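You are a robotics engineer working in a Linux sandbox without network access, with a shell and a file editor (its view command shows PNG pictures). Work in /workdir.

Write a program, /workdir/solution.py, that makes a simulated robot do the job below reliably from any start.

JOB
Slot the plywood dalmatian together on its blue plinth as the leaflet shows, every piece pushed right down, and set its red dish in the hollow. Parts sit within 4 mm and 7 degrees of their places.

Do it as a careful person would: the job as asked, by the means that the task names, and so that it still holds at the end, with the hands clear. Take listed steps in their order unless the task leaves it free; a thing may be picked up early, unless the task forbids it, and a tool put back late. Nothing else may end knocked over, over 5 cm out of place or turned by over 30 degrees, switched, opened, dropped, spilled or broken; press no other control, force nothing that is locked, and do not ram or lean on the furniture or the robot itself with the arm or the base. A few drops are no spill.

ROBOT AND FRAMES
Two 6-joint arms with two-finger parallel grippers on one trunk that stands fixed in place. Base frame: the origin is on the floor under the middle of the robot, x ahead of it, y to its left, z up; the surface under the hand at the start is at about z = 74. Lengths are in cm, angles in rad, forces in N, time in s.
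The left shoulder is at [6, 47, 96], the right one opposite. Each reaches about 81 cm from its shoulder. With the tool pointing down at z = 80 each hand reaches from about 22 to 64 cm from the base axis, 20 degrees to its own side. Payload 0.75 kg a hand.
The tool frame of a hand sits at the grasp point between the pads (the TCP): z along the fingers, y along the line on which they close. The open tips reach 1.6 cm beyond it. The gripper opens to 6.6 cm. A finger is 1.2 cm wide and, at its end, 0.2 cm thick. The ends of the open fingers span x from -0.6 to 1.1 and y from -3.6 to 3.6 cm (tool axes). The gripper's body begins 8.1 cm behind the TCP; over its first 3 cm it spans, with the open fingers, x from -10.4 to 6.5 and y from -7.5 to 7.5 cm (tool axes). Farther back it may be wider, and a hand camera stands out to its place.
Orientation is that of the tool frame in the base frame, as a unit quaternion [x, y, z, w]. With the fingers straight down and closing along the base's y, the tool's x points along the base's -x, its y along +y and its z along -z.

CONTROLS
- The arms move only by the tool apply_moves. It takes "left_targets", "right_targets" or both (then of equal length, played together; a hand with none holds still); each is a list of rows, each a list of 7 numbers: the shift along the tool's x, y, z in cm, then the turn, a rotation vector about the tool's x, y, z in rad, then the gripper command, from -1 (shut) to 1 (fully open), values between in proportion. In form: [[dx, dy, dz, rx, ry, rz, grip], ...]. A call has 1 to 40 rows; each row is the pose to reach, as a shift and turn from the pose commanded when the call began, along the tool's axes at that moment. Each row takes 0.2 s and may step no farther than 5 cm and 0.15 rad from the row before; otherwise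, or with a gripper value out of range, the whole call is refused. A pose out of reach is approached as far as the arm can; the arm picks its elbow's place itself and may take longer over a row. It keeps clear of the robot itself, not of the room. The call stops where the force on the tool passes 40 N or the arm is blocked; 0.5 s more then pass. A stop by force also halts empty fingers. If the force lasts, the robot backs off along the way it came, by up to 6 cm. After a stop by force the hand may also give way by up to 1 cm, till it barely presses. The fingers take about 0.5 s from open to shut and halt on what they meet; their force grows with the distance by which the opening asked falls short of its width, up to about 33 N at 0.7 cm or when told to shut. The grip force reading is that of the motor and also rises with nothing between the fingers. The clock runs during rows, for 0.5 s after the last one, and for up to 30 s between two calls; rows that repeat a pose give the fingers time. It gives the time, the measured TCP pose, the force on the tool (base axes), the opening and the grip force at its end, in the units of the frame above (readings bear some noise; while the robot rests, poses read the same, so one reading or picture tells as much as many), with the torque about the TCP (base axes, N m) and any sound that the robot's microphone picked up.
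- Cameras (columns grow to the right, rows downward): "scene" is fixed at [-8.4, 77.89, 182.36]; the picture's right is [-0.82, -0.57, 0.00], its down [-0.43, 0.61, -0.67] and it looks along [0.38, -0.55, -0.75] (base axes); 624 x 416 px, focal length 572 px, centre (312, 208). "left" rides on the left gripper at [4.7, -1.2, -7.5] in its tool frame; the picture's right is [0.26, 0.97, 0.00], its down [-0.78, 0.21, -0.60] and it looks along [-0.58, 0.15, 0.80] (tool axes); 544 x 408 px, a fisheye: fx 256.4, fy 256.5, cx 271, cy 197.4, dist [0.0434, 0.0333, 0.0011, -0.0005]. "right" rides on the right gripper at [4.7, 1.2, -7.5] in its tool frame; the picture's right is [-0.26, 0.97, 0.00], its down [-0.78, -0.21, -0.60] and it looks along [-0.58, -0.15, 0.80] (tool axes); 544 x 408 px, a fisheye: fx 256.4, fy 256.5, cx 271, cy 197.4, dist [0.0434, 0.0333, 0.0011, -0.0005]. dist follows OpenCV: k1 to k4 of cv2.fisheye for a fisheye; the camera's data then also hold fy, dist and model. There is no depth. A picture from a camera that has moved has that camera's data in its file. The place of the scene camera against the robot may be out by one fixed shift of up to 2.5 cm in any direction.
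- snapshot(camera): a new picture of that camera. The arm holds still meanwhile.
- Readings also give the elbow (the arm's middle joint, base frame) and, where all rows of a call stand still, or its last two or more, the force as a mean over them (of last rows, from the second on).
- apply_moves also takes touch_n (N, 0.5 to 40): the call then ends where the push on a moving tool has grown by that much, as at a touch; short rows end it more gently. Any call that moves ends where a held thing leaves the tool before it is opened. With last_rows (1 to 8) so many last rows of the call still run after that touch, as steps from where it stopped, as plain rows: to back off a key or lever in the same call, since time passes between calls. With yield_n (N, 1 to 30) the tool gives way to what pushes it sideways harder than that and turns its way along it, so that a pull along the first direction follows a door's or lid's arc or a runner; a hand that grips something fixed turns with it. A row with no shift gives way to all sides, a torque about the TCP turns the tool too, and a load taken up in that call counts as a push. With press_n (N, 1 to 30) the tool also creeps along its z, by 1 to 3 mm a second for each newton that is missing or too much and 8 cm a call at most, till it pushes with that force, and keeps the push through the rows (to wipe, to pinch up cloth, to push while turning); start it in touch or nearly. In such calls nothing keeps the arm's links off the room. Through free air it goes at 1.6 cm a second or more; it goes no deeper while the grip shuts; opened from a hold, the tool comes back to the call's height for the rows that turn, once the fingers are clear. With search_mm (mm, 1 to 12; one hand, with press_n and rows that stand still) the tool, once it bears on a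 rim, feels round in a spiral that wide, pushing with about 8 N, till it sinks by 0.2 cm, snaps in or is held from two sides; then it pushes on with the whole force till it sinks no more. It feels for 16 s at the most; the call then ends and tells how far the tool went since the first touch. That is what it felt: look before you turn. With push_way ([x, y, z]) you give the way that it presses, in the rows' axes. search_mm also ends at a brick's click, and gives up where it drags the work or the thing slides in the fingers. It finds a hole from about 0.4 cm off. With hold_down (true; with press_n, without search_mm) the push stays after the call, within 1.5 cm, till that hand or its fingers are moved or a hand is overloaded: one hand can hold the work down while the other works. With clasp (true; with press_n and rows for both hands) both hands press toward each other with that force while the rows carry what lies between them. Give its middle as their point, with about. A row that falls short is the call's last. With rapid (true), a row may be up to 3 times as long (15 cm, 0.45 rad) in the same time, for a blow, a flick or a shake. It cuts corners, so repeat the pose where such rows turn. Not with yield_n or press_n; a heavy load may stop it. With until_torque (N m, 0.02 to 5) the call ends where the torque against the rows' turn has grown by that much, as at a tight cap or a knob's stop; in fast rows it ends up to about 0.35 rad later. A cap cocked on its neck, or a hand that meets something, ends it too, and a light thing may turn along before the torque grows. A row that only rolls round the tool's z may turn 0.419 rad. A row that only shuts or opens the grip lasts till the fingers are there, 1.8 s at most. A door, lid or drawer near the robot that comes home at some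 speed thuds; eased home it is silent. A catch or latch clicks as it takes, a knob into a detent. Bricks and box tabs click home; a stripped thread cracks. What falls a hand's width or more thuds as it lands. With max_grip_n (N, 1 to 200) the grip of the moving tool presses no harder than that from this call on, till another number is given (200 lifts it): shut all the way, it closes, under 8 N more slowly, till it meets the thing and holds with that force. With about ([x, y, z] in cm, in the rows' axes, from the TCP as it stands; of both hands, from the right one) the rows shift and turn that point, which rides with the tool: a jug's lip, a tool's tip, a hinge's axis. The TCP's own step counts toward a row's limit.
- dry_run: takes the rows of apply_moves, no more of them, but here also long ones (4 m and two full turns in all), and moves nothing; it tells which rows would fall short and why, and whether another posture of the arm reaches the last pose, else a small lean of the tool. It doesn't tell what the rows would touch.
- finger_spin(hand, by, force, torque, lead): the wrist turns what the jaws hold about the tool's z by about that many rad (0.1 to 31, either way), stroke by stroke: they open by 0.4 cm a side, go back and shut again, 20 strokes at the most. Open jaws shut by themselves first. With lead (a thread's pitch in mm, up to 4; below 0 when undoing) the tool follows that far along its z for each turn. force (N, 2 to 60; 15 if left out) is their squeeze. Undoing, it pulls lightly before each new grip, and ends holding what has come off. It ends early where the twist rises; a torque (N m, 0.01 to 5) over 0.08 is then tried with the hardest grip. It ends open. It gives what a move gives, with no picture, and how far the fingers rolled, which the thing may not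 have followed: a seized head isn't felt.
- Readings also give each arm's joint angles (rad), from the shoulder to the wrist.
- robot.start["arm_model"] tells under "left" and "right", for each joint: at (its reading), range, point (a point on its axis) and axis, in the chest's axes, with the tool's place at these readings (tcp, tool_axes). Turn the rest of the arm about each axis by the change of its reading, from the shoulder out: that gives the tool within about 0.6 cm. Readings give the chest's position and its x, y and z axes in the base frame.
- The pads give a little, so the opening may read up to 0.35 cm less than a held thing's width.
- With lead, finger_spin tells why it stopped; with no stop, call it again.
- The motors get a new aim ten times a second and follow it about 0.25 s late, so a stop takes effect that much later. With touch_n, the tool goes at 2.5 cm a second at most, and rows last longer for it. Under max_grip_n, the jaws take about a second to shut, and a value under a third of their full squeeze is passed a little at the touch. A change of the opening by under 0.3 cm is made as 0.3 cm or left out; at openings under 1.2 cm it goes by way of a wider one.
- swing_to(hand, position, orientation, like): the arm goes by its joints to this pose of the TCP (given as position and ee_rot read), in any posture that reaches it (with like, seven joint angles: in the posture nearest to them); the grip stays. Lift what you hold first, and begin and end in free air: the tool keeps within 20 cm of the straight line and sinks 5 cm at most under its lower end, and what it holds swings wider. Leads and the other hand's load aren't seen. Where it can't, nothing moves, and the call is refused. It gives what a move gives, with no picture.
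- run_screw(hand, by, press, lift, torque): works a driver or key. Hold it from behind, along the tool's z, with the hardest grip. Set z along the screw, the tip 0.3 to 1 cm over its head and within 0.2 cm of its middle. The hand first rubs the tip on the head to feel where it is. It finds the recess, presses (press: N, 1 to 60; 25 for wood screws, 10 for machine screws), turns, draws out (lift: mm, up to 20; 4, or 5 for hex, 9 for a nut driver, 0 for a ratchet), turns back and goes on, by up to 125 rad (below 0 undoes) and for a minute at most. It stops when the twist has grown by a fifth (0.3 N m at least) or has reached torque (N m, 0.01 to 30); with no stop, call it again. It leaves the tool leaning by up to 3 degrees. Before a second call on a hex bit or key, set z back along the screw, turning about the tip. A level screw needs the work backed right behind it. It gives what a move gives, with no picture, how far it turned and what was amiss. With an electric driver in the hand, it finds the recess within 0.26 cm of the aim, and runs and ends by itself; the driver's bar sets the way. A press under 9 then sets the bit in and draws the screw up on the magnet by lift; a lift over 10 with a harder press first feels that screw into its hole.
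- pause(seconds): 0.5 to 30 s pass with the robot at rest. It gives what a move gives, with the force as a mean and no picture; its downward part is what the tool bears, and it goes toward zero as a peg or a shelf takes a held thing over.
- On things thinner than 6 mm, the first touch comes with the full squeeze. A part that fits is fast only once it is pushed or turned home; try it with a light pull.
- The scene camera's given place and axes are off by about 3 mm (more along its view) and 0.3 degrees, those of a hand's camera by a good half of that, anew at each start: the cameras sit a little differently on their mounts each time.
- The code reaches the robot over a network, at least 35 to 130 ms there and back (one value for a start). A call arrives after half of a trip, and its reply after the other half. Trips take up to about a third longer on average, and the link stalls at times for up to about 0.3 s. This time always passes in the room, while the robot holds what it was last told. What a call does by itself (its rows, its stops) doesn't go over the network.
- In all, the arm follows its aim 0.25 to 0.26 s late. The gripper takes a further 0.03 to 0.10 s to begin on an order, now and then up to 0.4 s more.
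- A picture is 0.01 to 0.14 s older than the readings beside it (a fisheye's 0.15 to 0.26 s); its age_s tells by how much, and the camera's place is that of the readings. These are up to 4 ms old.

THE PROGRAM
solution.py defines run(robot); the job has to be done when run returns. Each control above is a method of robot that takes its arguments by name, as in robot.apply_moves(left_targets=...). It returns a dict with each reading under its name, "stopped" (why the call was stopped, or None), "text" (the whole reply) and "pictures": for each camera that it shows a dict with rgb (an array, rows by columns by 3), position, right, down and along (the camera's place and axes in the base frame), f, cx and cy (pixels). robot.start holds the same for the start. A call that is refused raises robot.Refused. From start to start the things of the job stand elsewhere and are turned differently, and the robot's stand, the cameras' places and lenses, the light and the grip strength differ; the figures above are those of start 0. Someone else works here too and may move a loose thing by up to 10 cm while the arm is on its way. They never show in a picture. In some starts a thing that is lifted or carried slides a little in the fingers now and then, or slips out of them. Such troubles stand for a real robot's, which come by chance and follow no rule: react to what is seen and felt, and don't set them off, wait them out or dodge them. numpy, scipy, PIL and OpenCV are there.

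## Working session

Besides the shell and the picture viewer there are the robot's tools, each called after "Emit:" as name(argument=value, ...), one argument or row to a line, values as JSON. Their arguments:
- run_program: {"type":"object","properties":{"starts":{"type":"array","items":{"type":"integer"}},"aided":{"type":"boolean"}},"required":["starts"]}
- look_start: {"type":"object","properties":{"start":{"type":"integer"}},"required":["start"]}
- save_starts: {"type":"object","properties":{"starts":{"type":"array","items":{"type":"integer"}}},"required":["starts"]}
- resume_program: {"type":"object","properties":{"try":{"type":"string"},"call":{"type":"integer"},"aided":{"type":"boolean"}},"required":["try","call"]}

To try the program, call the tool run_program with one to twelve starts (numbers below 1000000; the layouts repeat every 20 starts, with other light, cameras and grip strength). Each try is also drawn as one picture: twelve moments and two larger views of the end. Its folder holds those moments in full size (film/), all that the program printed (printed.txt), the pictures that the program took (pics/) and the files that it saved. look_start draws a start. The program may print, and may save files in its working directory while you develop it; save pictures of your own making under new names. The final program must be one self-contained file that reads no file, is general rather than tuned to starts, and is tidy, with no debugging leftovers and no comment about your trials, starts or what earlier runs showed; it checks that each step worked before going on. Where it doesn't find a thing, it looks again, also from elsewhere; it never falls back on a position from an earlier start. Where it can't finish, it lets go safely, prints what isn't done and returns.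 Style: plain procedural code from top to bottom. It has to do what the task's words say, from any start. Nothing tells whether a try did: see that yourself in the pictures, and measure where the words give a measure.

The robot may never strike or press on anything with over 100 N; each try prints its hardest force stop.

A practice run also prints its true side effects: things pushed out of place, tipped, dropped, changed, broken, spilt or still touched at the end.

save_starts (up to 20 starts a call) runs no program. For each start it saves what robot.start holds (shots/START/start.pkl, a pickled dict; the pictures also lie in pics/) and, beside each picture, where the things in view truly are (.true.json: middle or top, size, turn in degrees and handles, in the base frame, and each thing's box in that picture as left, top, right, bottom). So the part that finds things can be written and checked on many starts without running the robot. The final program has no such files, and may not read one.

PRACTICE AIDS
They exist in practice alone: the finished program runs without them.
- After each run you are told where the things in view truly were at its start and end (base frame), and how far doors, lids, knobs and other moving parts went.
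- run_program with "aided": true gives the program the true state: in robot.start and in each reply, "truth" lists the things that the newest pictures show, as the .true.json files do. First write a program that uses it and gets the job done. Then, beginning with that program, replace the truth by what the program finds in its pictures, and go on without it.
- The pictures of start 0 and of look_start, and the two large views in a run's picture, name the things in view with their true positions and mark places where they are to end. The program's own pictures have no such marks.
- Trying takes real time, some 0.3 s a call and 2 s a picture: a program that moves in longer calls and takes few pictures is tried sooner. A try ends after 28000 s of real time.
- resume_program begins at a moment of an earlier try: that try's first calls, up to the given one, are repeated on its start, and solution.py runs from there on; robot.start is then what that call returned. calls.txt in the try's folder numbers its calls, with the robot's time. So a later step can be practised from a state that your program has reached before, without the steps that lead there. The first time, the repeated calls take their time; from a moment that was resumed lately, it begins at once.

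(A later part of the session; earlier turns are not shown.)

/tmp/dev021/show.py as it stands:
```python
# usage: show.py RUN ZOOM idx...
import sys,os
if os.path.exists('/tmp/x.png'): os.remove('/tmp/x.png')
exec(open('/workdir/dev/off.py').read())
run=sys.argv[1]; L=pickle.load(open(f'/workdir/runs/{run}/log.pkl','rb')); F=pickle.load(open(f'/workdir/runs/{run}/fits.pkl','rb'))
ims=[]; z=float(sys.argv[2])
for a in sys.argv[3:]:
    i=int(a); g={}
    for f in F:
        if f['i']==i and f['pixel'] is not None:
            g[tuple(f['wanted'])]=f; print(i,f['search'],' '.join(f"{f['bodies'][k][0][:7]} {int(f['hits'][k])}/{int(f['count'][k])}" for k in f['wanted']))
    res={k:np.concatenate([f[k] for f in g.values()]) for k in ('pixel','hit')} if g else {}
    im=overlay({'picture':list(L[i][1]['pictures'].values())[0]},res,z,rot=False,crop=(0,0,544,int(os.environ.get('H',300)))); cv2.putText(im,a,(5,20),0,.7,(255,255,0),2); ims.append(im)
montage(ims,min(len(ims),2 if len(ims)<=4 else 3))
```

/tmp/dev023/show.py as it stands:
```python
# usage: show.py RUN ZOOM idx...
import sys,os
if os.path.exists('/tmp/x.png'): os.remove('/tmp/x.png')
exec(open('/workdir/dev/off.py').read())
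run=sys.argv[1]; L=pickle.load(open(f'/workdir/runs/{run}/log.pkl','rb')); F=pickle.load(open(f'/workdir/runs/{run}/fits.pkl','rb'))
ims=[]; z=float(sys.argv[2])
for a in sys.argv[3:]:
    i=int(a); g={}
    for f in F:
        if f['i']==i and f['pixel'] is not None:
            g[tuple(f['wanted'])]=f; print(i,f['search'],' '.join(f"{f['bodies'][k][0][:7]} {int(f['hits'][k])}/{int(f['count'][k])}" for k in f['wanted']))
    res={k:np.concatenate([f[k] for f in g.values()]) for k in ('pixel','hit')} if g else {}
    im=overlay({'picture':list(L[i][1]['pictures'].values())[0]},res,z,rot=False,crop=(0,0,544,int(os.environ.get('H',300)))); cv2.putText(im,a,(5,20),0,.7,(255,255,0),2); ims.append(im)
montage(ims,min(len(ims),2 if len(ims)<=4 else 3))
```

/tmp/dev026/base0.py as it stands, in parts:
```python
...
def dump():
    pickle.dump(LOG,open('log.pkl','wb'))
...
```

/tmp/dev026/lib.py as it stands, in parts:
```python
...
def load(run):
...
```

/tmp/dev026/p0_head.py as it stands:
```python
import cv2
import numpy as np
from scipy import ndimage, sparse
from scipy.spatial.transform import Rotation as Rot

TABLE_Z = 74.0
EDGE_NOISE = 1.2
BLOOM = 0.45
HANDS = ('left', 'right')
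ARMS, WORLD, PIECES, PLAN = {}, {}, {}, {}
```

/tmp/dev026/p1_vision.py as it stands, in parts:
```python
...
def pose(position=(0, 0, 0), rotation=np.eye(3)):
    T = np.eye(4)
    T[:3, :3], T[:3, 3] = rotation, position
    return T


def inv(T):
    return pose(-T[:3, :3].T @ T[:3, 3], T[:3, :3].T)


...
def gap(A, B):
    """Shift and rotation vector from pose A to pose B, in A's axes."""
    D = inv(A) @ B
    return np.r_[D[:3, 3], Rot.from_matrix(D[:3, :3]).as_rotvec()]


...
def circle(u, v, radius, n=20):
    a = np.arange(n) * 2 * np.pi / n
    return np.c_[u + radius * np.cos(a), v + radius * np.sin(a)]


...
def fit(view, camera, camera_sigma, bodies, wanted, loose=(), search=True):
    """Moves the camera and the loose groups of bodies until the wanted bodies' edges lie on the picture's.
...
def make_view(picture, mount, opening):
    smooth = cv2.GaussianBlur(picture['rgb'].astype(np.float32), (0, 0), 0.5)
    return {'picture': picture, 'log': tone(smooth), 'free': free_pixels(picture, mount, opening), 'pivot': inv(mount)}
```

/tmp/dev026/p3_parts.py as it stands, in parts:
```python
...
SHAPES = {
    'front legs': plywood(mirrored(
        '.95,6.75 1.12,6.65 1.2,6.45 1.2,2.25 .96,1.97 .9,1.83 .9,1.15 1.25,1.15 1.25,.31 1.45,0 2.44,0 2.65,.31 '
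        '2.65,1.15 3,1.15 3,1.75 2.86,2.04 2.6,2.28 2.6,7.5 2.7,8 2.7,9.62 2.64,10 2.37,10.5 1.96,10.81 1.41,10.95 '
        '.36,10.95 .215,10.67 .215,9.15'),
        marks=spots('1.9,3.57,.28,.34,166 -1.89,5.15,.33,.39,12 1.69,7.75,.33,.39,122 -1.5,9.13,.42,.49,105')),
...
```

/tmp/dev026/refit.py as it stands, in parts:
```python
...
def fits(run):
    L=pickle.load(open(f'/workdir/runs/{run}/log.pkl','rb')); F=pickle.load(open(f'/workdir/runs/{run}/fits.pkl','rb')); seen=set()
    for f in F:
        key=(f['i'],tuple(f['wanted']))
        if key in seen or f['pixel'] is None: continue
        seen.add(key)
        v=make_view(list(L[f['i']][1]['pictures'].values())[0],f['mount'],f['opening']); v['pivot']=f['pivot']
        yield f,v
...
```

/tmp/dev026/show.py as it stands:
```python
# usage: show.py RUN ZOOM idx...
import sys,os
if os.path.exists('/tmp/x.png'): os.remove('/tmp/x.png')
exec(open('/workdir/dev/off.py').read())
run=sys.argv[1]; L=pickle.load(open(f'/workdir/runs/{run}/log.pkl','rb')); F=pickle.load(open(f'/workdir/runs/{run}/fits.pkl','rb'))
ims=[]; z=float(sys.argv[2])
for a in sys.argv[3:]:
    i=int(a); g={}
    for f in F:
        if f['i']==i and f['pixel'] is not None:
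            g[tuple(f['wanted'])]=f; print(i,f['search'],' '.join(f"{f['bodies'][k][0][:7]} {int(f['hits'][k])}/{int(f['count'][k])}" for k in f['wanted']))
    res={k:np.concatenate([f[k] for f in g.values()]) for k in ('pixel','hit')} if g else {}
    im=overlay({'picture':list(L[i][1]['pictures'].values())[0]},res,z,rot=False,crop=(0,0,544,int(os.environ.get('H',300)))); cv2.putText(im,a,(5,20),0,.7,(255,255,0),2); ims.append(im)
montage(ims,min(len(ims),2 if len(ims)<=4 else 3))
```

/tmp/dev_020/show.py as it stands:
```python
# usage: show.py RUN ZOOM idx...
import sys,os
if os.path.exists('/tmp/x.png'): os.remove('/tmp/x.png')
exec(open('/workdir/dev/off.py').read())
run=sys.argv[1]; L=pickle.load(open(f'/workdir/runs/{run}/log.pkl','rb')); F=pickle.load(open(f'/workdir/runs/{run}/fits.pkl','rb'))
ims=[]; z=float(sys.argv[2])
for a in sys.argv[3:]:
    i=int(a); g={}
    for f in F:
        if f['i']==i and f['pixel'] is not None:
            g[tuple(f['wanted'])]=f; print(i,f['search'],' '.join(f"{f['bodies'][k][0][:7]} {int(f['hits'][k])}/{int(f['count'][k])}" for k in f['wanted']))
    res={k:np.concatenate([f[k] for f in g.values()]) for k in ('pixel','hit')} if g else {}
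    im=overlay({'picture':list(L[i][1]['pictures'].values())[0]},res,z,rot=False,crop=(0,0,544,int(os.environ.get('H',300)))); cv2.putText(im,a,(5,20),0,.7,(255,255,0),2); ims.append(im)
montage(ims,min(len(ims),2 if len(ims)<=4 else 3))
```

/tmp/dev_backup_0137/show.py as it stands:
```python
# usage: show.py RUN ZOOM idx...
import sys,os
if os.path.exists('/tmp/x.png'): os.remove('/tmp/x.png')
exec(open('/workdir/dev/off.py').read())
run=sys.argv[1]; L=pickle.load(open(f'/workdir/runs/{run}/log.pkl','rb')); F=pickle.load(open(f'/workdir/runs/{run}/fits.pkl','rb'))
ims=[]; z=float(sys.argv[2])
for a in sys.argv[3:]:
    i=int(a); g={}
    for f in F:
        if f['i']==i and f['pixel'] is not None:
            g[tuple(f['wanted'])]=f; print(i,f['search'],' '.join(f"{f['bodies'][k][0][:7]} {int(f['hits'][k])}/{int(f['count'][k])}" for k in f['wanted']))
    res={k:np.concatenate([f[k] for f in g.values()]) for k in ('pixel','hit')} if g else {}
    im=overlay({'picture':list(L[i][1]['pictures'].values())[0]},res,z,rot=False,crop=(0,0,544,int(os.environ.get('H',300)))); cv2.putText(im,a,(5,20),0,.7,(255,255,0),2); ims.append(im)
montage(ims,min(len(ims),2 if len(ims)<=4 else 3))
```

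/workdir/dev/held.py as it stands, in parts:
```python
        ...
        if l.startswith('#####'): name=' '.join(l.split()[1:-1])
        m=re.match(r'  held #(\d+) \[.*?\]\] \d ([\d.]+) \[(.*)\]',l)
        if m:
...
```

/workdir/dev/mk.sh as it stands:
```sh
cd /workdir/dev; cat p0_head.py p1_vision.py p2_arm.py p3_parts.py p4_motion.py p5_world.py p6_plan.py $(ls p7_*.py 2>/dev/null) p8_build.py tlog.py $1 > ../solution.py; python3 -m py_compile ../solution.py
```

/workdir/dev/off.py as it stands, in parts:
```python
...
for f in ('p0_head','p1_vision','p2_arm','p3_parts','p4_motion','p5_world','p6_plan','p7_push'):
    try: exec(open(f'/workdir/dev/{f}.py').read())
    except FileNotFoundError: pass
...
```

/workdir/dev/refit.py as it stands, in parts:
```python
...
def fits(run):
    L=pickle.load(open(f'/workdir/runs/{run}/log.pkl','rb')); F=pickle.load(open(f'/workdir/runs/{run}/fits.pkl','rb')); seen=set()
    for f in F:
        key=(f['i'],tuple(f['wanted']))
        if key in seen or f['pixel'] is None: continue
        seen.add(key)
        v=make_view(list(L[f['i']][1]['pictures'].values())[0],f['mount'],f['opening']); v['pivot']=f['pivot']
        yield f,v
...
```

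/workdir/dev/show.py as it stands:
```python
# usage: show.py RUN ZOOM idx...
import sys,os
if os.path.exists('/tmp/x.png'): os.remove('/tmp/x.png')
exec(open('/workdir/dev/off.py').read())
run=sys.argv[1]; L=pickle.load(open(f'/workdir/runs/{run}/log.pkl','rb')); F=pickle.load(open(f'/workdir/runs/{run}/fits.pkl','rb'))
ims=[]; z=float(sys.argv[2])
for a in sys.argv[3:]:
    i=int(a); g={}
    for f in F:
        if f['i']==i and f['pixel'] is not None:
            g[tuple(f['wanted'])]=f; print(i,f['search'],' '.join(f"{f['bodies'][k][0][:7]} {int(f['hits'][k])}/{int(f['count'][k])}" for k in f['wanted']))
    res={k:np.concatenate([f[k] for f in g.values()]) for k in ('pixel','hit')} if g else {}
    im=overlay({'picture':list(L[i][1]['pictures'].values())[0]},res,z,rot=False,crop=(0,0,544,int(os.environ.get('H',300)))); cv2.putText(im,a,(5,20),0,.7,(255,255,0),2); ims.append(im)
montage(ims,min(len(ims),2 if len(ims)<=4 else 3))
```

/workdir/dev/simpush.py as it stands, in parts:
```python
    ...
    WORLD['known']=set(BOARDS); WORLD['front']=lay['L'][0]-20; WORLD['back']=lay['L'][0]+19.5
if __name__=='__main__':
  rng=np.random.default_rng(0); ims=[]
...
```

```bash
cd /workdir; cat > /tmp/tl.py <<'E'
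import glob,pickle,sys,re,numpy as np
names=['dish','front legs','hind legs','backbone','large rib a','large rib b','large rib c','small rib a','small rib b','collar','rump','tail','head','bone','ears']
print(' '*13,' '.join(n.replace('large rib ','L').replace('small rib ','S')[:4].ljust(4) for n in names))
for d in sorted(sum([glob.glob(f'/workdir/runs/{a}_*') for a in sys.argv[1:]],[])):
    try: L=pickle.load(open(d+'/log.pkl','rb'))
    except: continue
    T=open(d+'/debug.txt').read(); out=[]
    for n in names:
        if '===== '+n not in T: out.append('-'); continue
        seg=T[T.index('===== '+n):]
        m=re.search(r'settled \S+ \[\[.*?\]\] (\d+)',seg)
        if not m: out.append('-'); continue
        i=int(m.group(1))-1; r=L[i][1]
        h='left' if (n in('rump','ears') or 'rib' in n or 'legs' in n) else 'right'
        j=i
        while L[j][0]!='apply_moves': j-=1
        p=np.array(L[j][1][h+'_position'])
        c=[x for x in r.get('truth',[]) if n.split()[-1 if 'rib' not in n else 1] in x['name']]
        if not c: out.append('?'); continue
        x=min(c,key=lambda x:np.linalg.norm(np.array(x['centre'])-p))
        out.append(str(x['tilt']) if x['tilt']>1 else '.')
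    print(d[14:].ljust(13),' '.join(o.ljust(4) for o in out))
E
python3 /tmp/tl.py 021 023 026 028
```

```text
              dish fron hind back La   Lb   Lc   Sa   Sb   coll rump tail head bone ears
021_start0    .    .    .    2    .    .    .    .    .    2    .    .    .    .    .   
021_start10   2    .    .    .    .    .    .    .    .    .    .    .    5    4    -   
021_start12   2    .    .    -    -    -    -    -    -    -    -    -    -    -    -   
021_start13   .    .    .    .    .    .    .    .    .    .    .    .    .    .    7   
021_start14   2    .    .    .    .    .    .    .    .    .    .    -    -    -    -   
021_start16   .    .    .    .    2    .    .    .    .    .    .    .    .    .    .   
021_start18   2    .    .    .    .    .    .    .    2    .    .    .    .    .    .   
021_start4    .    .    .    .    4    .    .    .    .    .    .    .    .    .    .   
021_start6    .    .    .    .    2    2    .    .    2    .    .    .    .    .    .   
021_start7    2    .    .    .    .    .    2    .    .    2    .    -    -    -    -   
021_start8    .    .    .    .    .    .    .    .    .    .    .    .    .    .    3   
021_start9    15   .    .    .    .    .    .    .    .    .    .    .    .    .    4   
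023_start0    .    .    .    .    .    .    .    2    .    .    .    .    .    2    4   
023_start1    .    .    .    .    .    .    .    2    2    .    .    .    .    .    .   
023_start10   .    .    .    .    .    .    .    .    .    .    .    .    .    .    .   
023_start12   .    .    .    -    -    -    -    -    -    -    -    -    -    -    -   
023_start2    .    .    .    .    .    .    2    .    3    .    .    2    .    .    5   
023_start3    .    .    .    .    .    .    2    .    .    .    .    .    .    .    .   
023_start4    .    .    .    .    4    .    .    .    .    .    .    .    .    .    4   
023_start5    .    .    .    .    2    .    .    .    .    .    .    2    .    .    -   
023_start6    .    .    .    .    .    .    2    3    .    .    .    .    .    .    4   
023_start7    2    .    .    .    .    2    .    2    .    .    .    .    .    .    .   
023_start8    2    .    .    .    .    .    .    .    .    .    .    .    .    .    .   
023_start9    .    .    .    .    .    .    .    2    3    .    3    .    .    .    .   
026_start11   .    .    .    .    .    .    .    .    .    .    .    2    .    .    .   
026_start12   .    .    .    .    .    .    .    .    .    .    .    .    .    .    .   
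026_start13   .    .    .    .    .    .    2    2    2    .    .    .    .    .    .   
026_start14   2    .    .    .    .    .    .    .    .    .    .    .    .    .    .   
026_start15   .    .    .    .    .    .    .    .    .    .    .    .    .    .    .   
026_start16   .    .    .    .    .    .    .    .    .    .    .    .    .    .    .   
026_start17   .    .    .    .    .    .    .    .    .    .    .    .    .    .    .   
026_start18   .    .    .    .    .    .    .    .    .    .    .    .    .    .    .   
026_start19   2    .    .    2    .    .    .    .    .    .    .    .    .    .    3   
026_start20   .    .    .    .    .    2    2    .    .    .    .    2    .    .    .   
026_start29   .    .    .    .    .    .    .    .    .    .    .    .    .    .    .   
026_start5    2    .    .    .    .    .    .    .    .    .    .    .    .    .    .   
028_start100  .    .    .    .    .    .    .    .    .    .    .    .    .    .    .   
028_start101  .    .    .    .    .    .    .    .    .    .    .    .    .    .    .   
028_start102  .    .    .    .    .    .    .    .    .    .    .    .    .    .    .   
028_start103  .    .    .    .    .    .    .    .    .    .    .    .    .    .    4   
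028_start104  2    .    .    .    2    .    .    .    .    .    .    .    .    .    3   
028_start106  .    .    .    .    2    .    .    .    2    .    .    .    .    .    3   
028_start107  -    -    -    -    -    -    -    -    -    -    -    -    -    -    -   
028_start108  .    .    .    .    .    .    .    .    .    .    .    .    .    .    .   
028_start109  .    .    .    .    .    .    2    .    2    .    .    .    .    .    .   
028_start110  .    .    .    .    .    .    2    .    .    .    .    .    .    .    .   
028_start112  .    .    .    .    .    .    .    .    .    .    2    .    .    2    .   
028_start118  4    .    .    .    .    .    .    3    .    .    .    -    -    -    -   
```

```bash
cd /workdir; cat > /tmp/cmp.py <<'E'
import pickle,sys,cv2,numpy as np
rows=[]
for a in sys.argv[1:]:
    run,*idx=a.split(':'); L=pickle.load(open(f'/workdir/runs/{run}/log.pkl','rb'))
    rows.append(np.concatenate([cv2.resize(np.clip(list(L[int(i)][1]['pictures'].values())[0]['rgb'][0:220,190:350].astype(float)*1.6,0,255).astype(np.uint8),None,fx=3,fy=3,interpolation=cv2.INTER_CUBIC) for i in idx],1))
im=np.concatenate(rows,1)
for y in range(0,im.shape[0],60): im[y,::4]=(255,255,0)
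cv2.imwrite('/tmp/x.png',im[...,::-1])
E
python3 /tmp/cmp.py 023_start4:564:567 028_start103:473:476
```

```text
(no output)
```

View /tmp/x.png

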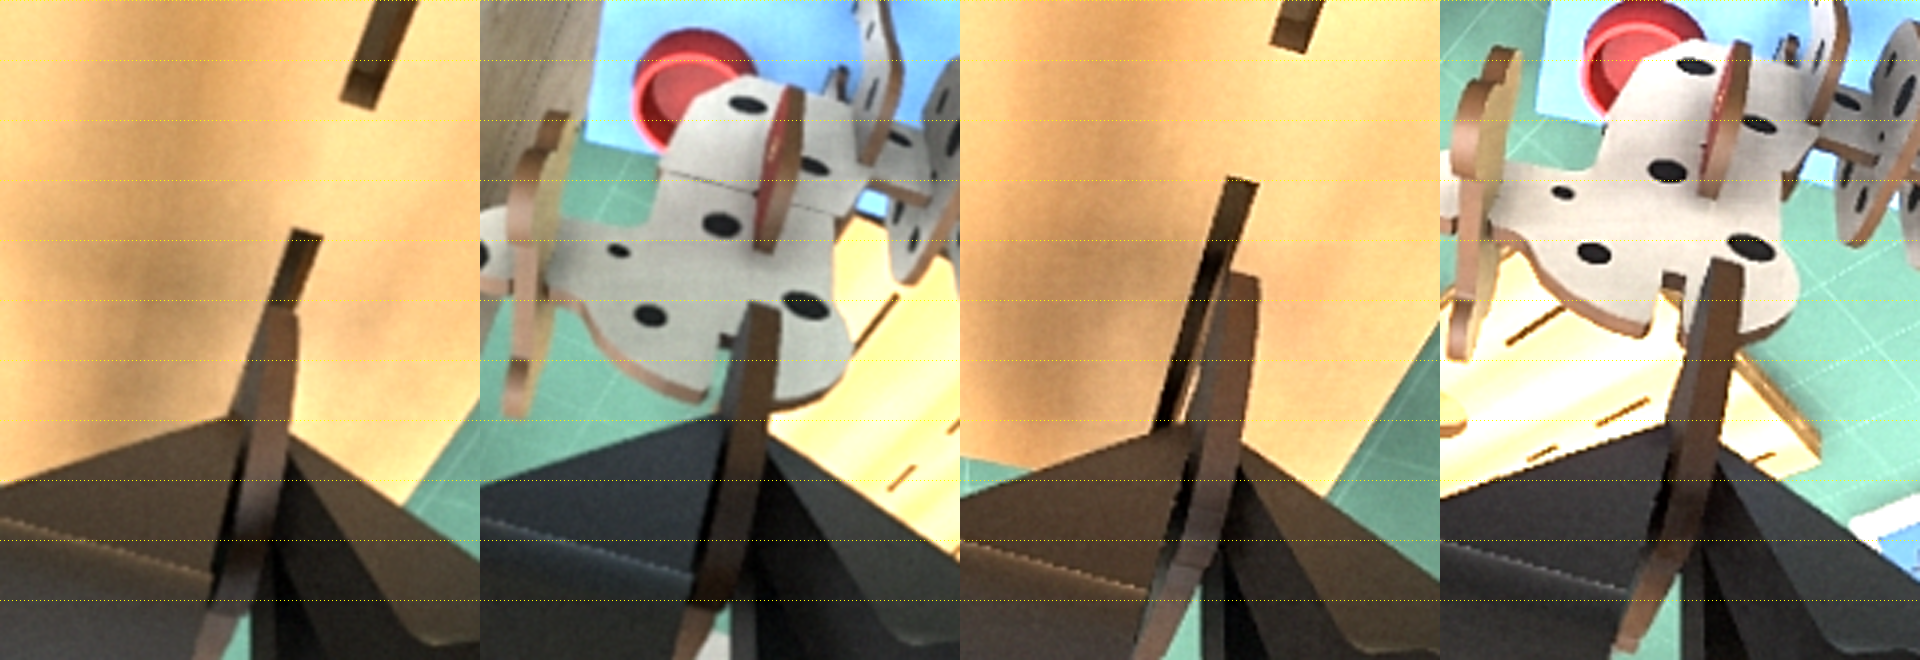

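```bash
cd /workdir; cat > /tmp/hr.py <<'E'
import pickle,sys,glob,re,numpy as np
from multiprocessing import Pool
src=''.join(open(f'/workdir/dev/{f}').read() for f in ['p0_head.py','p1_vision.py','p2_arm.py','p3_parts.py'])
exec(src)
WORLD.update(front=0.0,back=np.inf)
names=['front legs','hind legs','backbone','large rib a','large rib b','large rib c','small rib a','small rib b','collar','rump','tail','head','bone','ears']
VAR={'now':(0.1,1.5),'r4':(0.1,4),'r4s':(0.05,4),'r8':(0.1,8)}
PINCH=pose((0.4,0,0.8))
def one(d):
    L=pickle.load(open(d+'/log.pkl','rb')); F=pickle.load(open(d+'/fits.pkl','rb')); T=open(d+'/debug.txt').read(); rows=[]
    for n in names:
        if '===== '+n not in T: continue
        seg=T[T.index('===== '+n):]; m=re.search(r'settled',seg)
        if not m: continue
        seg=seg[:m.start()]
        idx=[int(x) for x in re.findall(r'  held #(\d+)',seg)]; dogs=[int(x) for x in re.findall(r'  dog #(\d+)',seg)]
        if len(idx)!=3 or len(dogs)!=2: continue
        fs=[[f for f in F if f['i']==i and len(f['wanted'])==1 and not f['sigma'].any()][0] for i in idx]
        views=[make_view(L[f['i']][1]['pictures'][f['hand']],f['mount'],f['opening']) for f in fs]
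        reg=[f for f in F if f['i']==idx[-1] and f['sigma'].any()][-1]
        k=fs[0]['wanted'][0]; grasped=inv(fs[0]['camera']@inv(fs[0]['mount']))@fs[0]['bodies'][k][1]
        h=fs[0]['hand']; r=L[idx[-1]][1]; p=(fs[-1]['camera']@inv(fs[-1]['mount']))[:3,3]
        c=[x for x in r.get('truth',[]) if n.split()[-1 if 'rib' not in n else 1] in x['name']]
        if not c: continue
        x=min(c,key=lambda x:np.linalg.norm(np.array(x['centre'])-p)); out={}
        for v,(cm,deg) in VAR.items():
            P=grasped
            for j,(f,view) in enumerate(zip(fs,views)):
                tool=f['camera']@inv(f['mount']); b=[(SHAPES[a],B) for a,B in f['bodies']]; k=f['wanted'][0]; b[k]=(b[k][0],tool@P)
                s=np.r_[0.1,0.1,0.1,np.radians([0.5,1.5,0.5])] if j==0 else np.r_[cm,0.1,cm,np.radians([0.5,deg,0.5])]
                res=fit(view,f['camera'],np.zeros(6),b,[k],[(tool@PINCH,[k],s)],search=(j==1 and v!='now'))
                if res['hits'][k]>0.5*res['count'][k]: P=inv(tool)@res['bodies'][k][1]
            W=reg['out']@inv(f['mount'])@P
            out[v]=(np.degrees(np.arccos(W[2,1])),res['hits'][k]/max(res['count'][k],1),gap(PINCH,P@inv(grasped)@PINCH))
        rows.append((d[14:],n,x['tilt'],out))
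    return rows
if __name__=='__main__':
    ds=sorted(sum([glob.glob(f'/workdir/runs/{a}_*') for a in sys.argv[1:]],[]))
    rows=sum(Pool(2).map(one,ds),[]); pickle.dump(rows,open('/tmp/hr.pkl','wb'))
    for n in names:
        R=[r for r in rows if r[1]==n]
        print(n.ljust(12),len(R),' '.join(f"{v} {np.sqrt(np.mean([(r[3][v][0]-r[2])**2 for r in R])):.2f}/{np.mean([r[3][v][1] for r in R]):.2f}" for v in VAR))
    for r in rows:
        if r[2]>=3 or any(abs(o[0]-r[2])>2.5 for o in r[3].values()): print(r[0],r[1],r[2],' '.join(f"{v} {o[0]:.1f}/{o[1]:.2f}({o[2][0]:.2f},{o[2][2]:.2f},{o[2][4]*57.3:.1f})" for v,o in r[3].items()))
E
OMP_NUM_THREADS=1 timeout 560 python3 /tmp/hr.py 028 026 | cut -c1-210
```

```text
front legs   23 now 0.42/0.92 r4 0.43/0.92 r4s 0.47/0.92 r8 0.42/0.92
hind legs    23 now 0.48/0.92 r4 0.53/0.92 r4s 0.46/0.92 r8 0.49/0.92
backbone     23 now 0.77/0.90 r4 0.52/0.94 r4s 0.54/0.94 r8 0.52/0.94
large rib a  23 now 0.65/0.93 r4 0.54/0.93 r4s 0.61/0.93 r8 0.56/0.93
large rib b  23 now 2.35/0.91 r4 1.05/0.92 r4s 0.96/0.92 r8 0.90/0.92
large rib c  23 now 1.12/0.92 r4 0.87/0.92 r4s 0.99/0.93 r8 0.95/0.93
small rib a  23 now 1.10/0.92 r4 0.74/0.91 r4s 0.79/0.92 r8 1.64/0.92
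small rib b  23 now 0.85/0.91 r4 0.86/0.91 r4s 0.91/0.90 r8 0.91/0.90
collar       23 now 0.62/0.89 r4 0.56/0.90 r4s 0.73/0.90 r8 1.28/0.91
rump         23 now 0.54/0.95 r4 0.65/0.95 r4s 0.86/0.94 r8 0.88/0.95
tail         22 now 0.54/0.84 r4 0.65/0.84 r4s 0.70/0.84 r8 0.73/0.85
head         22 now 0.56/0.89 r4 0.55/0.89 r4s 0.59/0.89 r8 0.56/0.89
bone         21 now 0.43/0.84 r4 0.96/0.83 r4s 0.69/0.81 r8 1.54/0.83
ears         22 now 1.17/0.91 r4 0.90/0.92 r4s 1.11/0.91 r8 1.36/0.93
026_start11 bone 0 now 0.9/0.88(0.12,0.02,0.6) r4 2.5/0.79(0.09,0.02,2.4) r4s 1.0/0.62(0.01,0.00,0.7) r8 3.5/0.80(0.07,0.01,3.3)
026_start12 bone 0 now 0.3/0.89(0.11,0.02,0.6) r4 2.4/0.90(0.07,0.02,2.8) r4s 0.4/0.62(0.00,-0.00,0.7) r8 5.2/0.92(0.03,-0.00,5.6)
026_start12 ears 0 now 0.8/0.83(-0.04,0.01,-0.2) r4 1.9/0.85(-0.02,0.02,-1.4) r4s 2.9/0.82(0.01,0.01,-2.4) r8 3.0/0.85(-0.01,0.02,-2.5)
026_start19 backbone 3 now 0.3/0.97(-0.05,0.02,-0.6) r4 3.3/0.99(-0.16,-0.02,-3.6) r4s 3.4/0.99(-0.16,-0.05,-3.8) r8 3.4/0.99(-0.16,-0.02,-3.7)
026_start19 ears 3 now 0.9/0.87(0.10,0.03,0.6) r4 3.3/0.96(0.08,0.03,3.1) r4s 4.5/0.97(0.04,0.01,4.2) r8 6.2/0.96(0.05,0.04,5.9)
028_start100 small rib a 1 now 3.5/0.59(0.02,0.01,0.3) r4 2.3/0.51(0.03,0.01,1.6) r4s 2.6/0.59(0.01,0.00,1.3) r8 8.1/0.77(0.06,0.03,11.9)
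028_start100 collar 1 now 2.5/0.49(0.01,0.01,0.0) r4 1.9/0.54(0.01,0.02,0.7) r4s 2.1/0.53(0.01,0.01,0.5) r8 6.0/0.81(0.07,0.03,8.5)
028_start103 ears 4 now 0.7/0.80(0.08,0.01,0.4) r4 3.5/0.93(0.11,0.02,3.7) r4s 3.4/0.87(0.04,0.01,3.7) r8 5.3/0.96(0.07,0.01,5.6)
028_start104 large rib a 3 now 1.3/0.86(0.05,-0.00,0.6) r4 3.4/0.98(0.04,0.01,2.6) r4s 4.2/0.96(0.00,0.00,3.4) r8 3.8/1.00(0.02,0.00,3.1)
028_start104 ears 3 now 0.4/0.85(0.03,0.01,0.3) r4 2.4/0.88(0.03,0.02,2.3) r4s 2.2/0.84(-0.00,0.00,2.1) r8 3.4/0.84(0.00,0.02,3.3)
028_start106 large rib c 4 now 0.3/0.77(0.12,0.01,1.3) r4 5.9/0.93(0.11,0.01,6.9) r4s 7.0/0.97(0.05,-0.00,8.0) r8 6.7/0.97(0.07,0.01,7.7)
028_start106 ears 4 now 1.9/0.73(0.06,0.01,0.3) r4 1.0/0.68(0.05,0.01,1.7) r4s 0.9/0.82(0.03,0.00,2.0) r8 7.4/0.96(0.10,0.03,9.4)
028_start112 large rib b 0 now 10.8/0.67(0.09,0.02,0.9) r4 3.5/0.98(0.08,0.02,8.2) r4s 2.8/0.99(0.04,0.01,8.9) r8 2.6/1.00(0.03,0.04,9.1)
028_start118 small rib a 3 now 0.2/1.00(0.14,0.02,1.1) r4 2.5/1.00(0.07,0.01,3.6) r4s 3.7/0.98(0.03,0.00,4.7) r8 3.4/0.99(0.04,0.00,4.4)
```

```bash
cd /workdir; H=330 python3 dev/show.py 028_start118 1.8 101 114 136 152 | cut -c1-200
```

```text
101 False dish 57/119
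101 False dish 75/122
101 True dish 71/122
101 True dish 72/122
101 False plinth 40/88
101 True plinth 40/88
101 True plinth 40/88
114 False dish 85/122
114 False dish 85/119
114 True dish 88/122
114 True dish 85/122
114 False plinth 49/99
114 True plinth 49/99
114 True plinth 52/99
136 False dish 140/157
136 True rack 54/59 backbon 0/0 head 37/85 tail 42/89 collar 0/0 bone 8/54
136 True rack 54/59 backbon 0/0 head 38/85 tail 42/89 collar 0/0 bone 7/54
152 False plinth 35/85 dish 5/139
152 True plinth 37/107 dish 3/141
152 True plinth 40/102 dish 1/141
```

View /tmp/x.png

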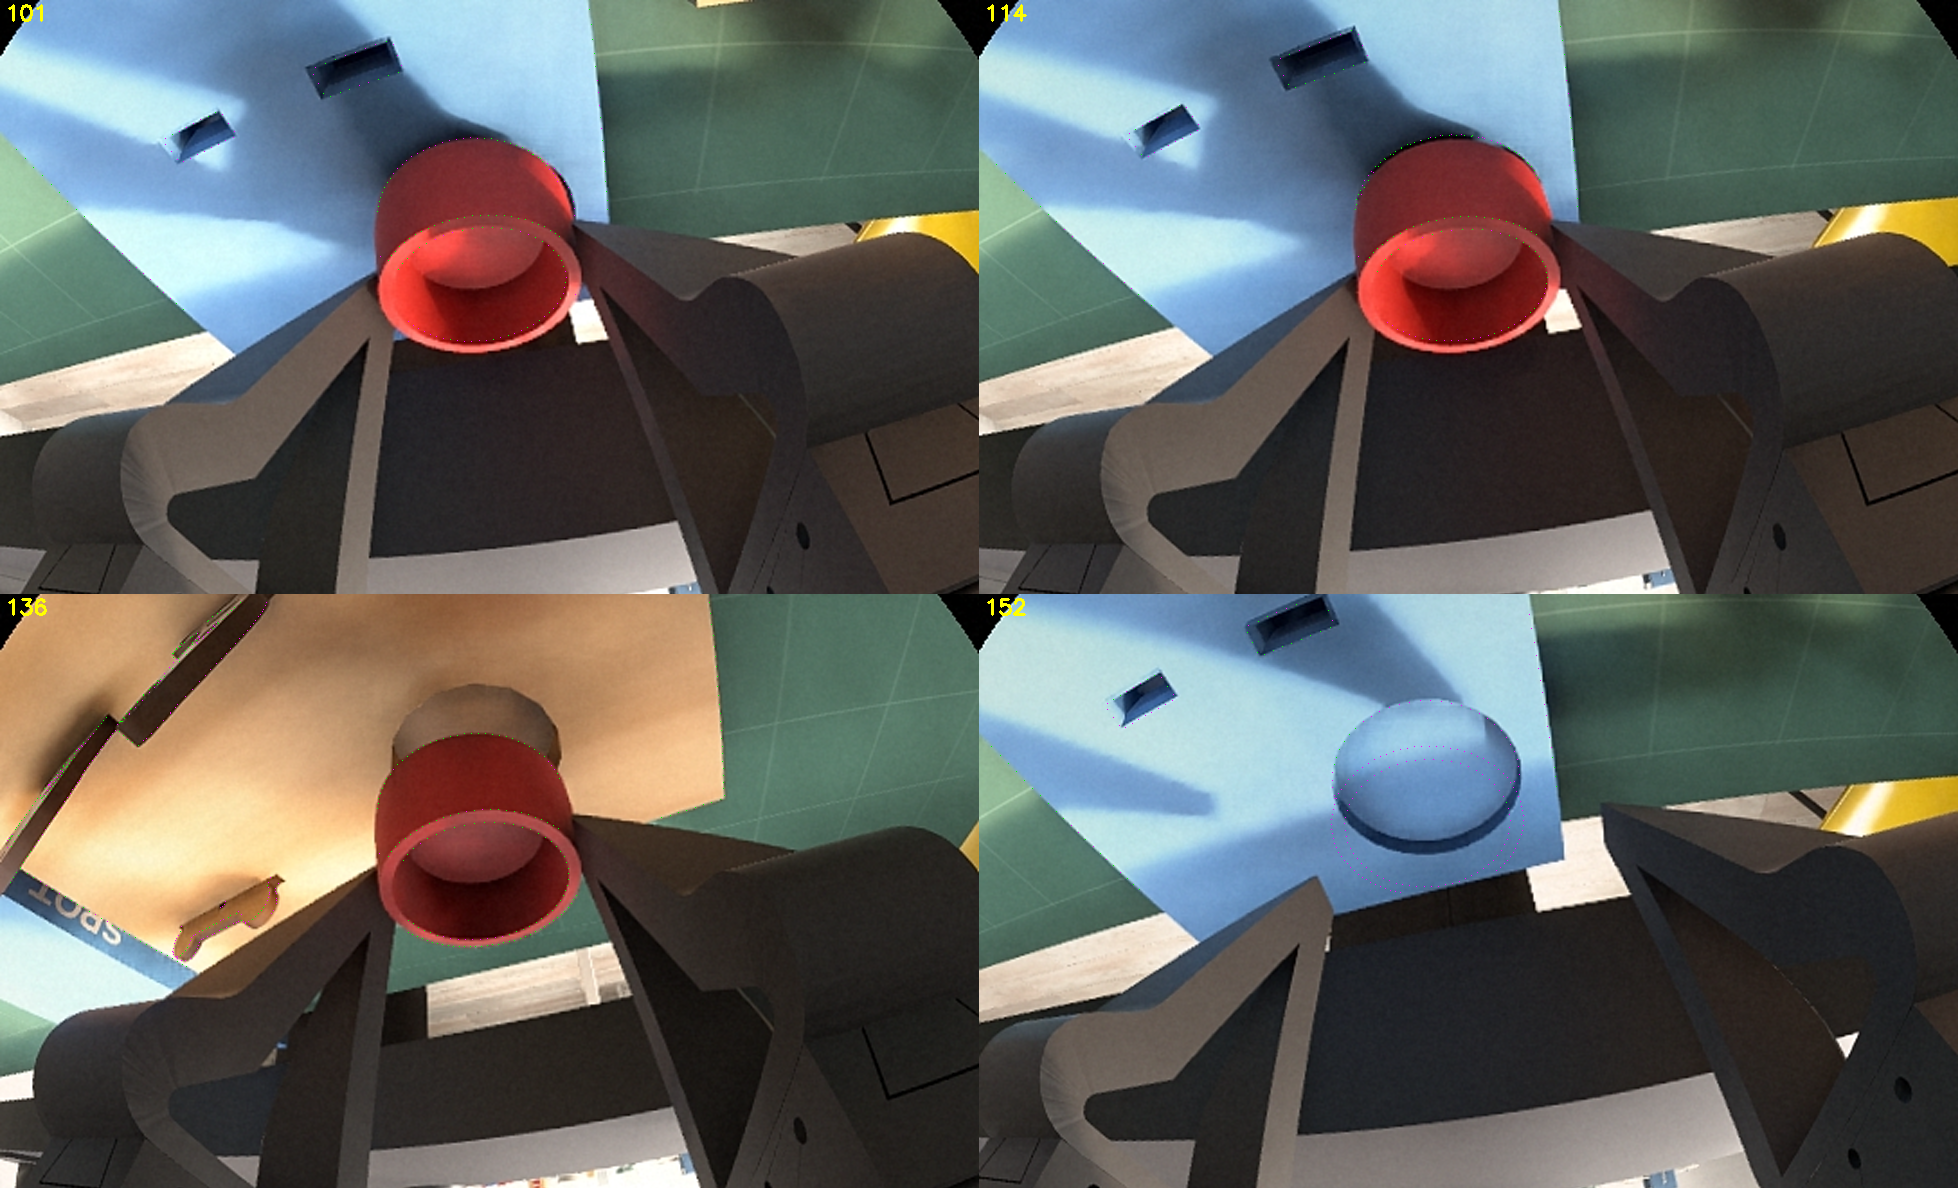

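```bash
cd /workdir; cat dev/off.py | head -40; cat > /tmp/z.py <<'E'
import pickle,sys,cv2,numpy as np
ims=[]
for a in sys.argv[1:]:
    run,i,x0,y0,x1,y1,z=a.split(':'); i,x0,y0,x1,y1,z=map(int,(i,x0,y0,x1,y1,z))
    L=pickle.load(open(f'/workdir/runs/{run}/log.pkl','rb')); F=pickle.load(open(f'/workdir/runs/{run}/fits.pkl','rb'))
    f=[f for f in F if f['i']==i and f['sigma'].any()][-1]
    im=cv2.resize(list(L[i][1]['pictures'].values())[0]['rgb'][y0:y1,x0:x1],None,fx=z,fy=z,interpolation=cv2.INTER_CUBIC)
    for p,h in zip(f['pixel'],f['hit']): cv2.circle(im,(int((p[0]+.5-x0)*z),int((p[1]+.5-y0)*z)),2,(0,255,0) if h else (255,0,255),-1)
    ims.append(im)
w=max(i.shape[1] for i in ims)
cv2.imwrite('/tmp/x.png',np.concatenate([np.pad(i,((0,0),(0,w-i.shape[1]),(0,0))) for i in ims])[...,::-1])
E
python3 /tmp/z.py 028_start118:101:0:0:380:200:4 028_start118:136:0:0:380:220:4
```

```text
import pickle,time,json,glob,sys
from PIL import Image
for f in ('p0_head','p1_vision','p2_arm','p3_parts','p4_motion','p5_world','p6_plan','p7_push'):
    try: exec(open(f'/workdir/dev/{f}.py').read())
    except FileNotFoundError: pass
_s=open('/workdir/dev/lib.py').read(); exec(_s[_s.index('np.set_print'):_s.index("exec(open('/workdir/dev/p2")])
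class Replay:
    def __init__(s,run):
        s.L=pickle.load(open(f'/workdir/runs/{run}/log.pkl','rb')); s.start=s.L[0][1]; s.i=0
    def next(s):
        while s.i+1<len(s.L):
            s.i+=1; t,r,c=s.L[s.i]
            if 'left_position' in r: note_readings(r)
            if t.startswith('snap'): return take_view(s,list(r['pictures'])[0])
    def snapshot(s,camera): return s.L[s.i][1]
```

View /tmp/x.png

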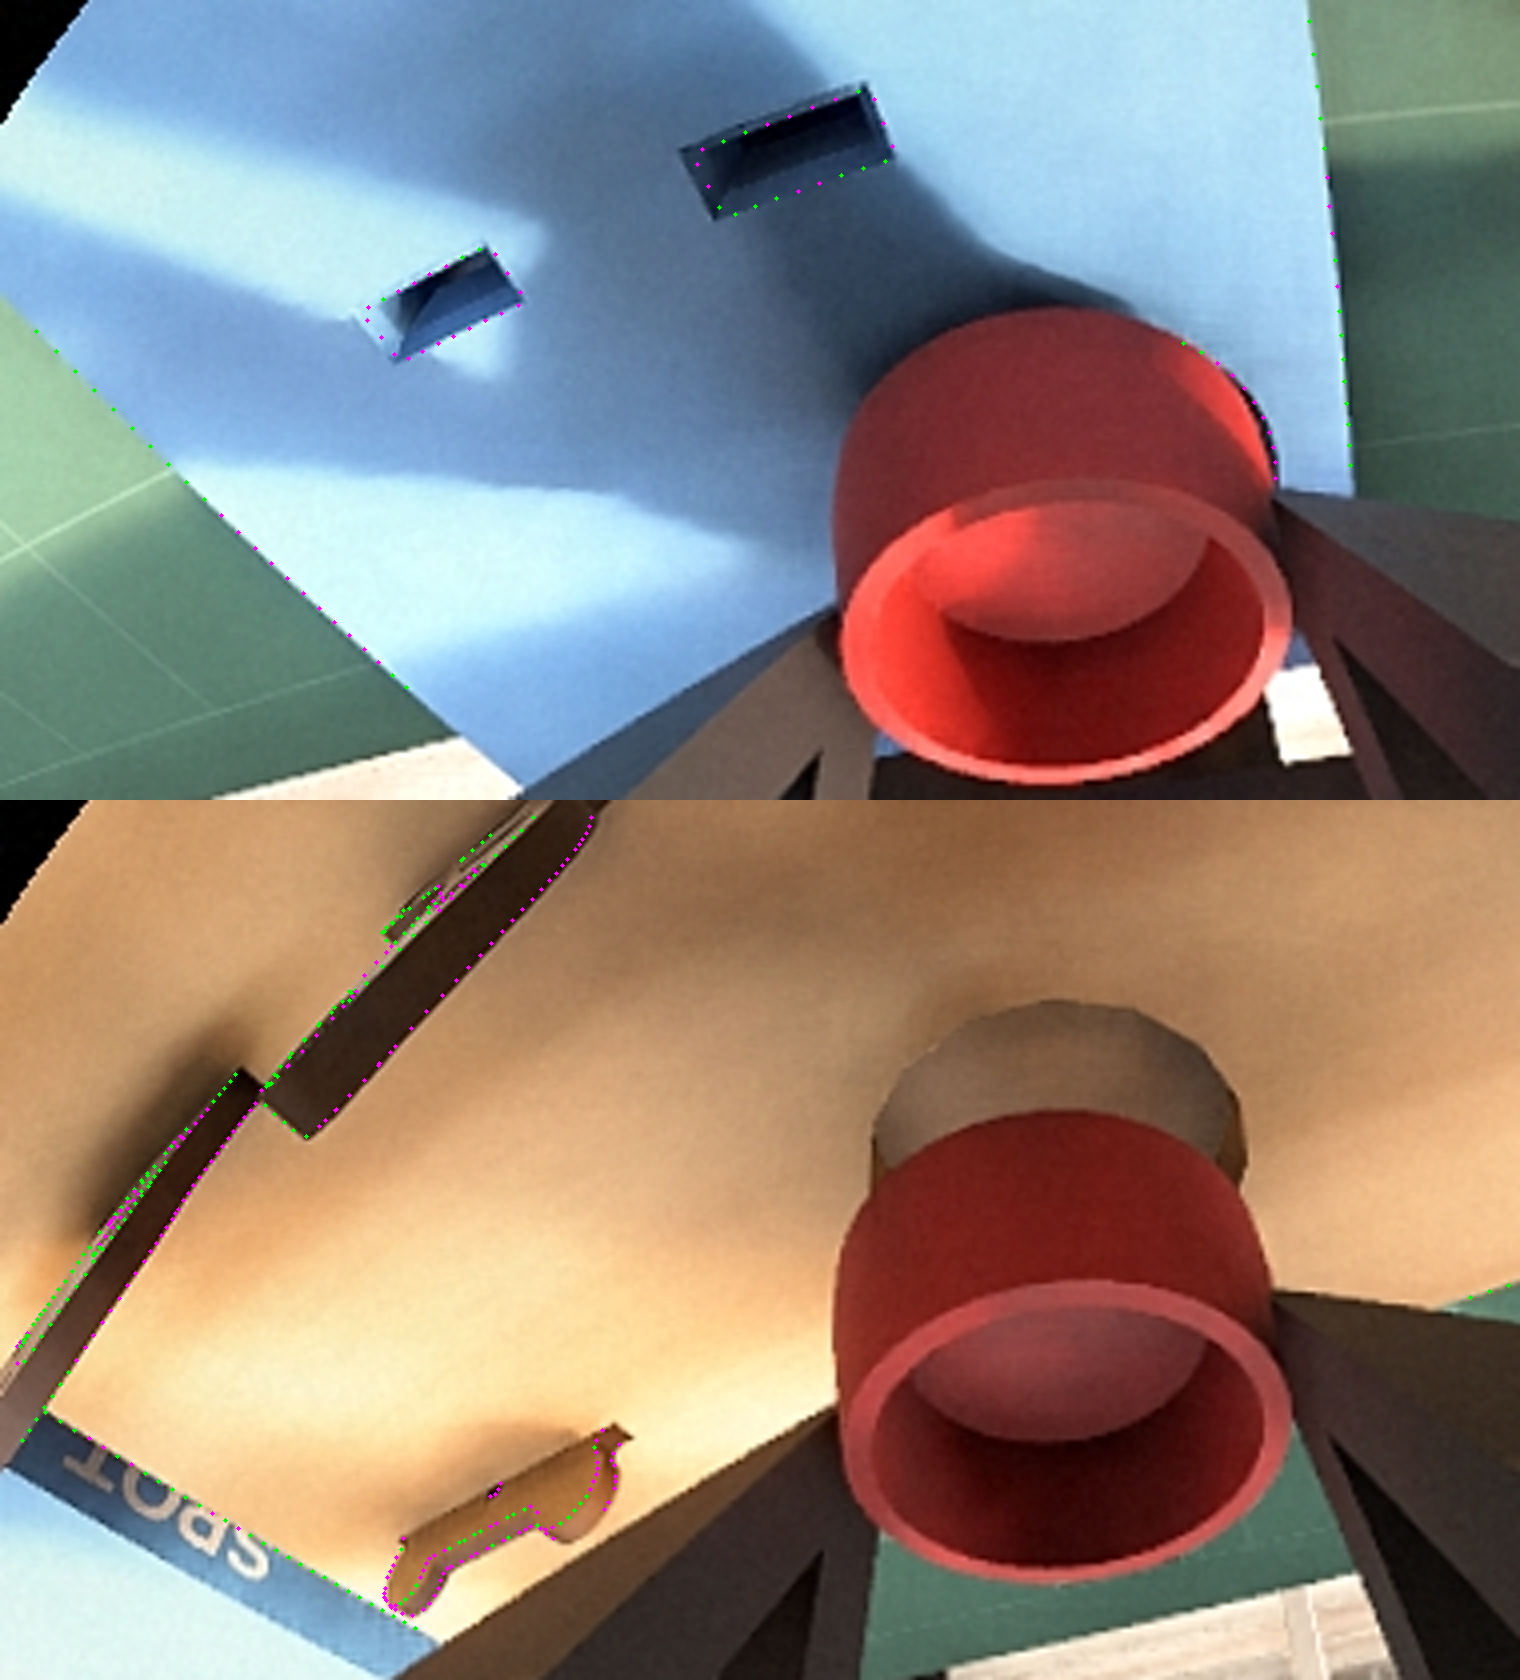

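```bash
cd /workdir; cat > /tmp/gather.py <<'E'
import pickle,sys,glob,numpy as np
from multiprocessing import Pool
src=''.join(open(f'/workdir/dev/{f}').read() for f in ['p0_head.py','p1_vision.py','p2_arm.py','p3_parts.py'])
exec(src)
def one(d):
    L=pickle.load(open(d+'/log.pkl','rb')); F=pickle.load(open(d+'/fits.pkl','rb'))
    T=open(d+'/debug.txt').read(); s=T[T.index('survey'):].split(']]')[1].split()
    last={}
    for f in F:
        if f['sigma'].any() and f['i']>18 and np.allclose(f['pivot'],inv(f['mount'])):
            k=f['i']; sc=2*f['hits'].sum()-f['count'].sum()
            if k not in last or sc>last[k][0]: last[k]=(sc,f)
    fs=[f for _,f in last.values() if f['count'].sum()>40]
    sh=np.array([f['hits'].sum()/f['count'].sum() for f in fs])
    rng=np.random.default_rng(0); order=np.argsort(sh)
    pick=set(order[:5])|set(rng.permutation(len(fs))[:9])
    items=[]
    for j in sorted(pick):
        f=fs[j]; items.append(dict(run=d[14:],f={k:v for k,v in f.items() if k not in('pixel','hit')},pic=L[f['i']][1]['pictures'][f['hand']],ends=(float(s[0]),float(s[1])),share=sh[j]))
    print(d[14:],len(fs),np.round(np.percentile(sh,[0,5,25,50]),2),flush=True)
    return items
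if __name__=='__main__':
    ds=sorted(sum([glob.glob(f'/workdir/runs/{a}_*') for a in sys.argv[1:]],[]))
    pickle.dump(sum(Pool(2).map(one,ds),[]),open('/tmp/bench.pkl','wb'))
E
python3 /tmp/gather.py 023 026 028 | sort; ls -la /tmp/bench.pkl
```

```text
023_start0 108 [0.73 0.81 0.88 0.93]
023_start1 108 [0.7  0.84 0.92 0.95]
023_start10 101 [0.75 0.85 0.93 0.94]
023_start12 34 [0.61 0.76 0.82 0.87]
023_start2 105 [0.72 0.82 0.91 0.94]
023_start3 100 [0.75 0.85 0.92 0.95]
023_start4 112 [0.76 0.8  0.93 0.95]
023_start5 136 [0.66 0.76 0.88 0.94]
023_start6 108 [0.69 0.82 0.9  0.93]
023_start7 103 [0.71 0.82 0.9  0.93]
023_start8 100 [0.78 0.83 0.91 0.95]
023_start9 111 [0.7  0.79 0.9  0.94]
026_start11 112 [0.29 0.76 0.87 0.92]
026_start12 122 [0.58 0.76 0.85 0.89]
026_start13 110 [0.73 0.8  0.88 0.91]
026_start14 105 [0.75 0.83 0.9  0.94]
026_start15 106 [0.71 0.85 0.93 0.94]
026_start16 110 [0.75 0.81 0.91 0.93]
026_start17 115 [0.67 0.83 0.92 0.95]
026_start18 115 [0.48 0.81 0.88 0.94]
026_start19 121 [0.67 0.81 0.89 0.92]
026_start20 103 [0.69 0.79 0.89 0.92]
026_start29 109 [0.7  0.8  0.9  0.94]
026_start5 100 [0.71 0.78 0.89 0.93]
028_start100 122 [0.68 0.82 0.92 0.95]
028_start101 116 [0.65 0.73 0.86 0.91]
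028_start102 104 [0.77 0.85 0.92 0.94]
028_start103 102 [0.7  0.8  0.91 0.94]
028_start104 102 [0.77 0.88 0.92 0.95]
028_start106 111 [0.74 0.79 0.89 0.95]
028_start107 35 [0.43 0.43 0.46 0.48]
028_start108 109 [0.66 0.77 0.88 0.93]
028_start109 105 [0.7  0.78 0.89 0.94]
028_start110 101 [0.72 0.85 0.89 0.91]
028_start112 128 [0.69 0.8  0.89 0.94]
028_start118 152 [0.11 0.27 0.55 0.65]
-rw-r--r-- 1 agent agent 325645105 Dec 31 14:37 /tmp/bench.pkl
```

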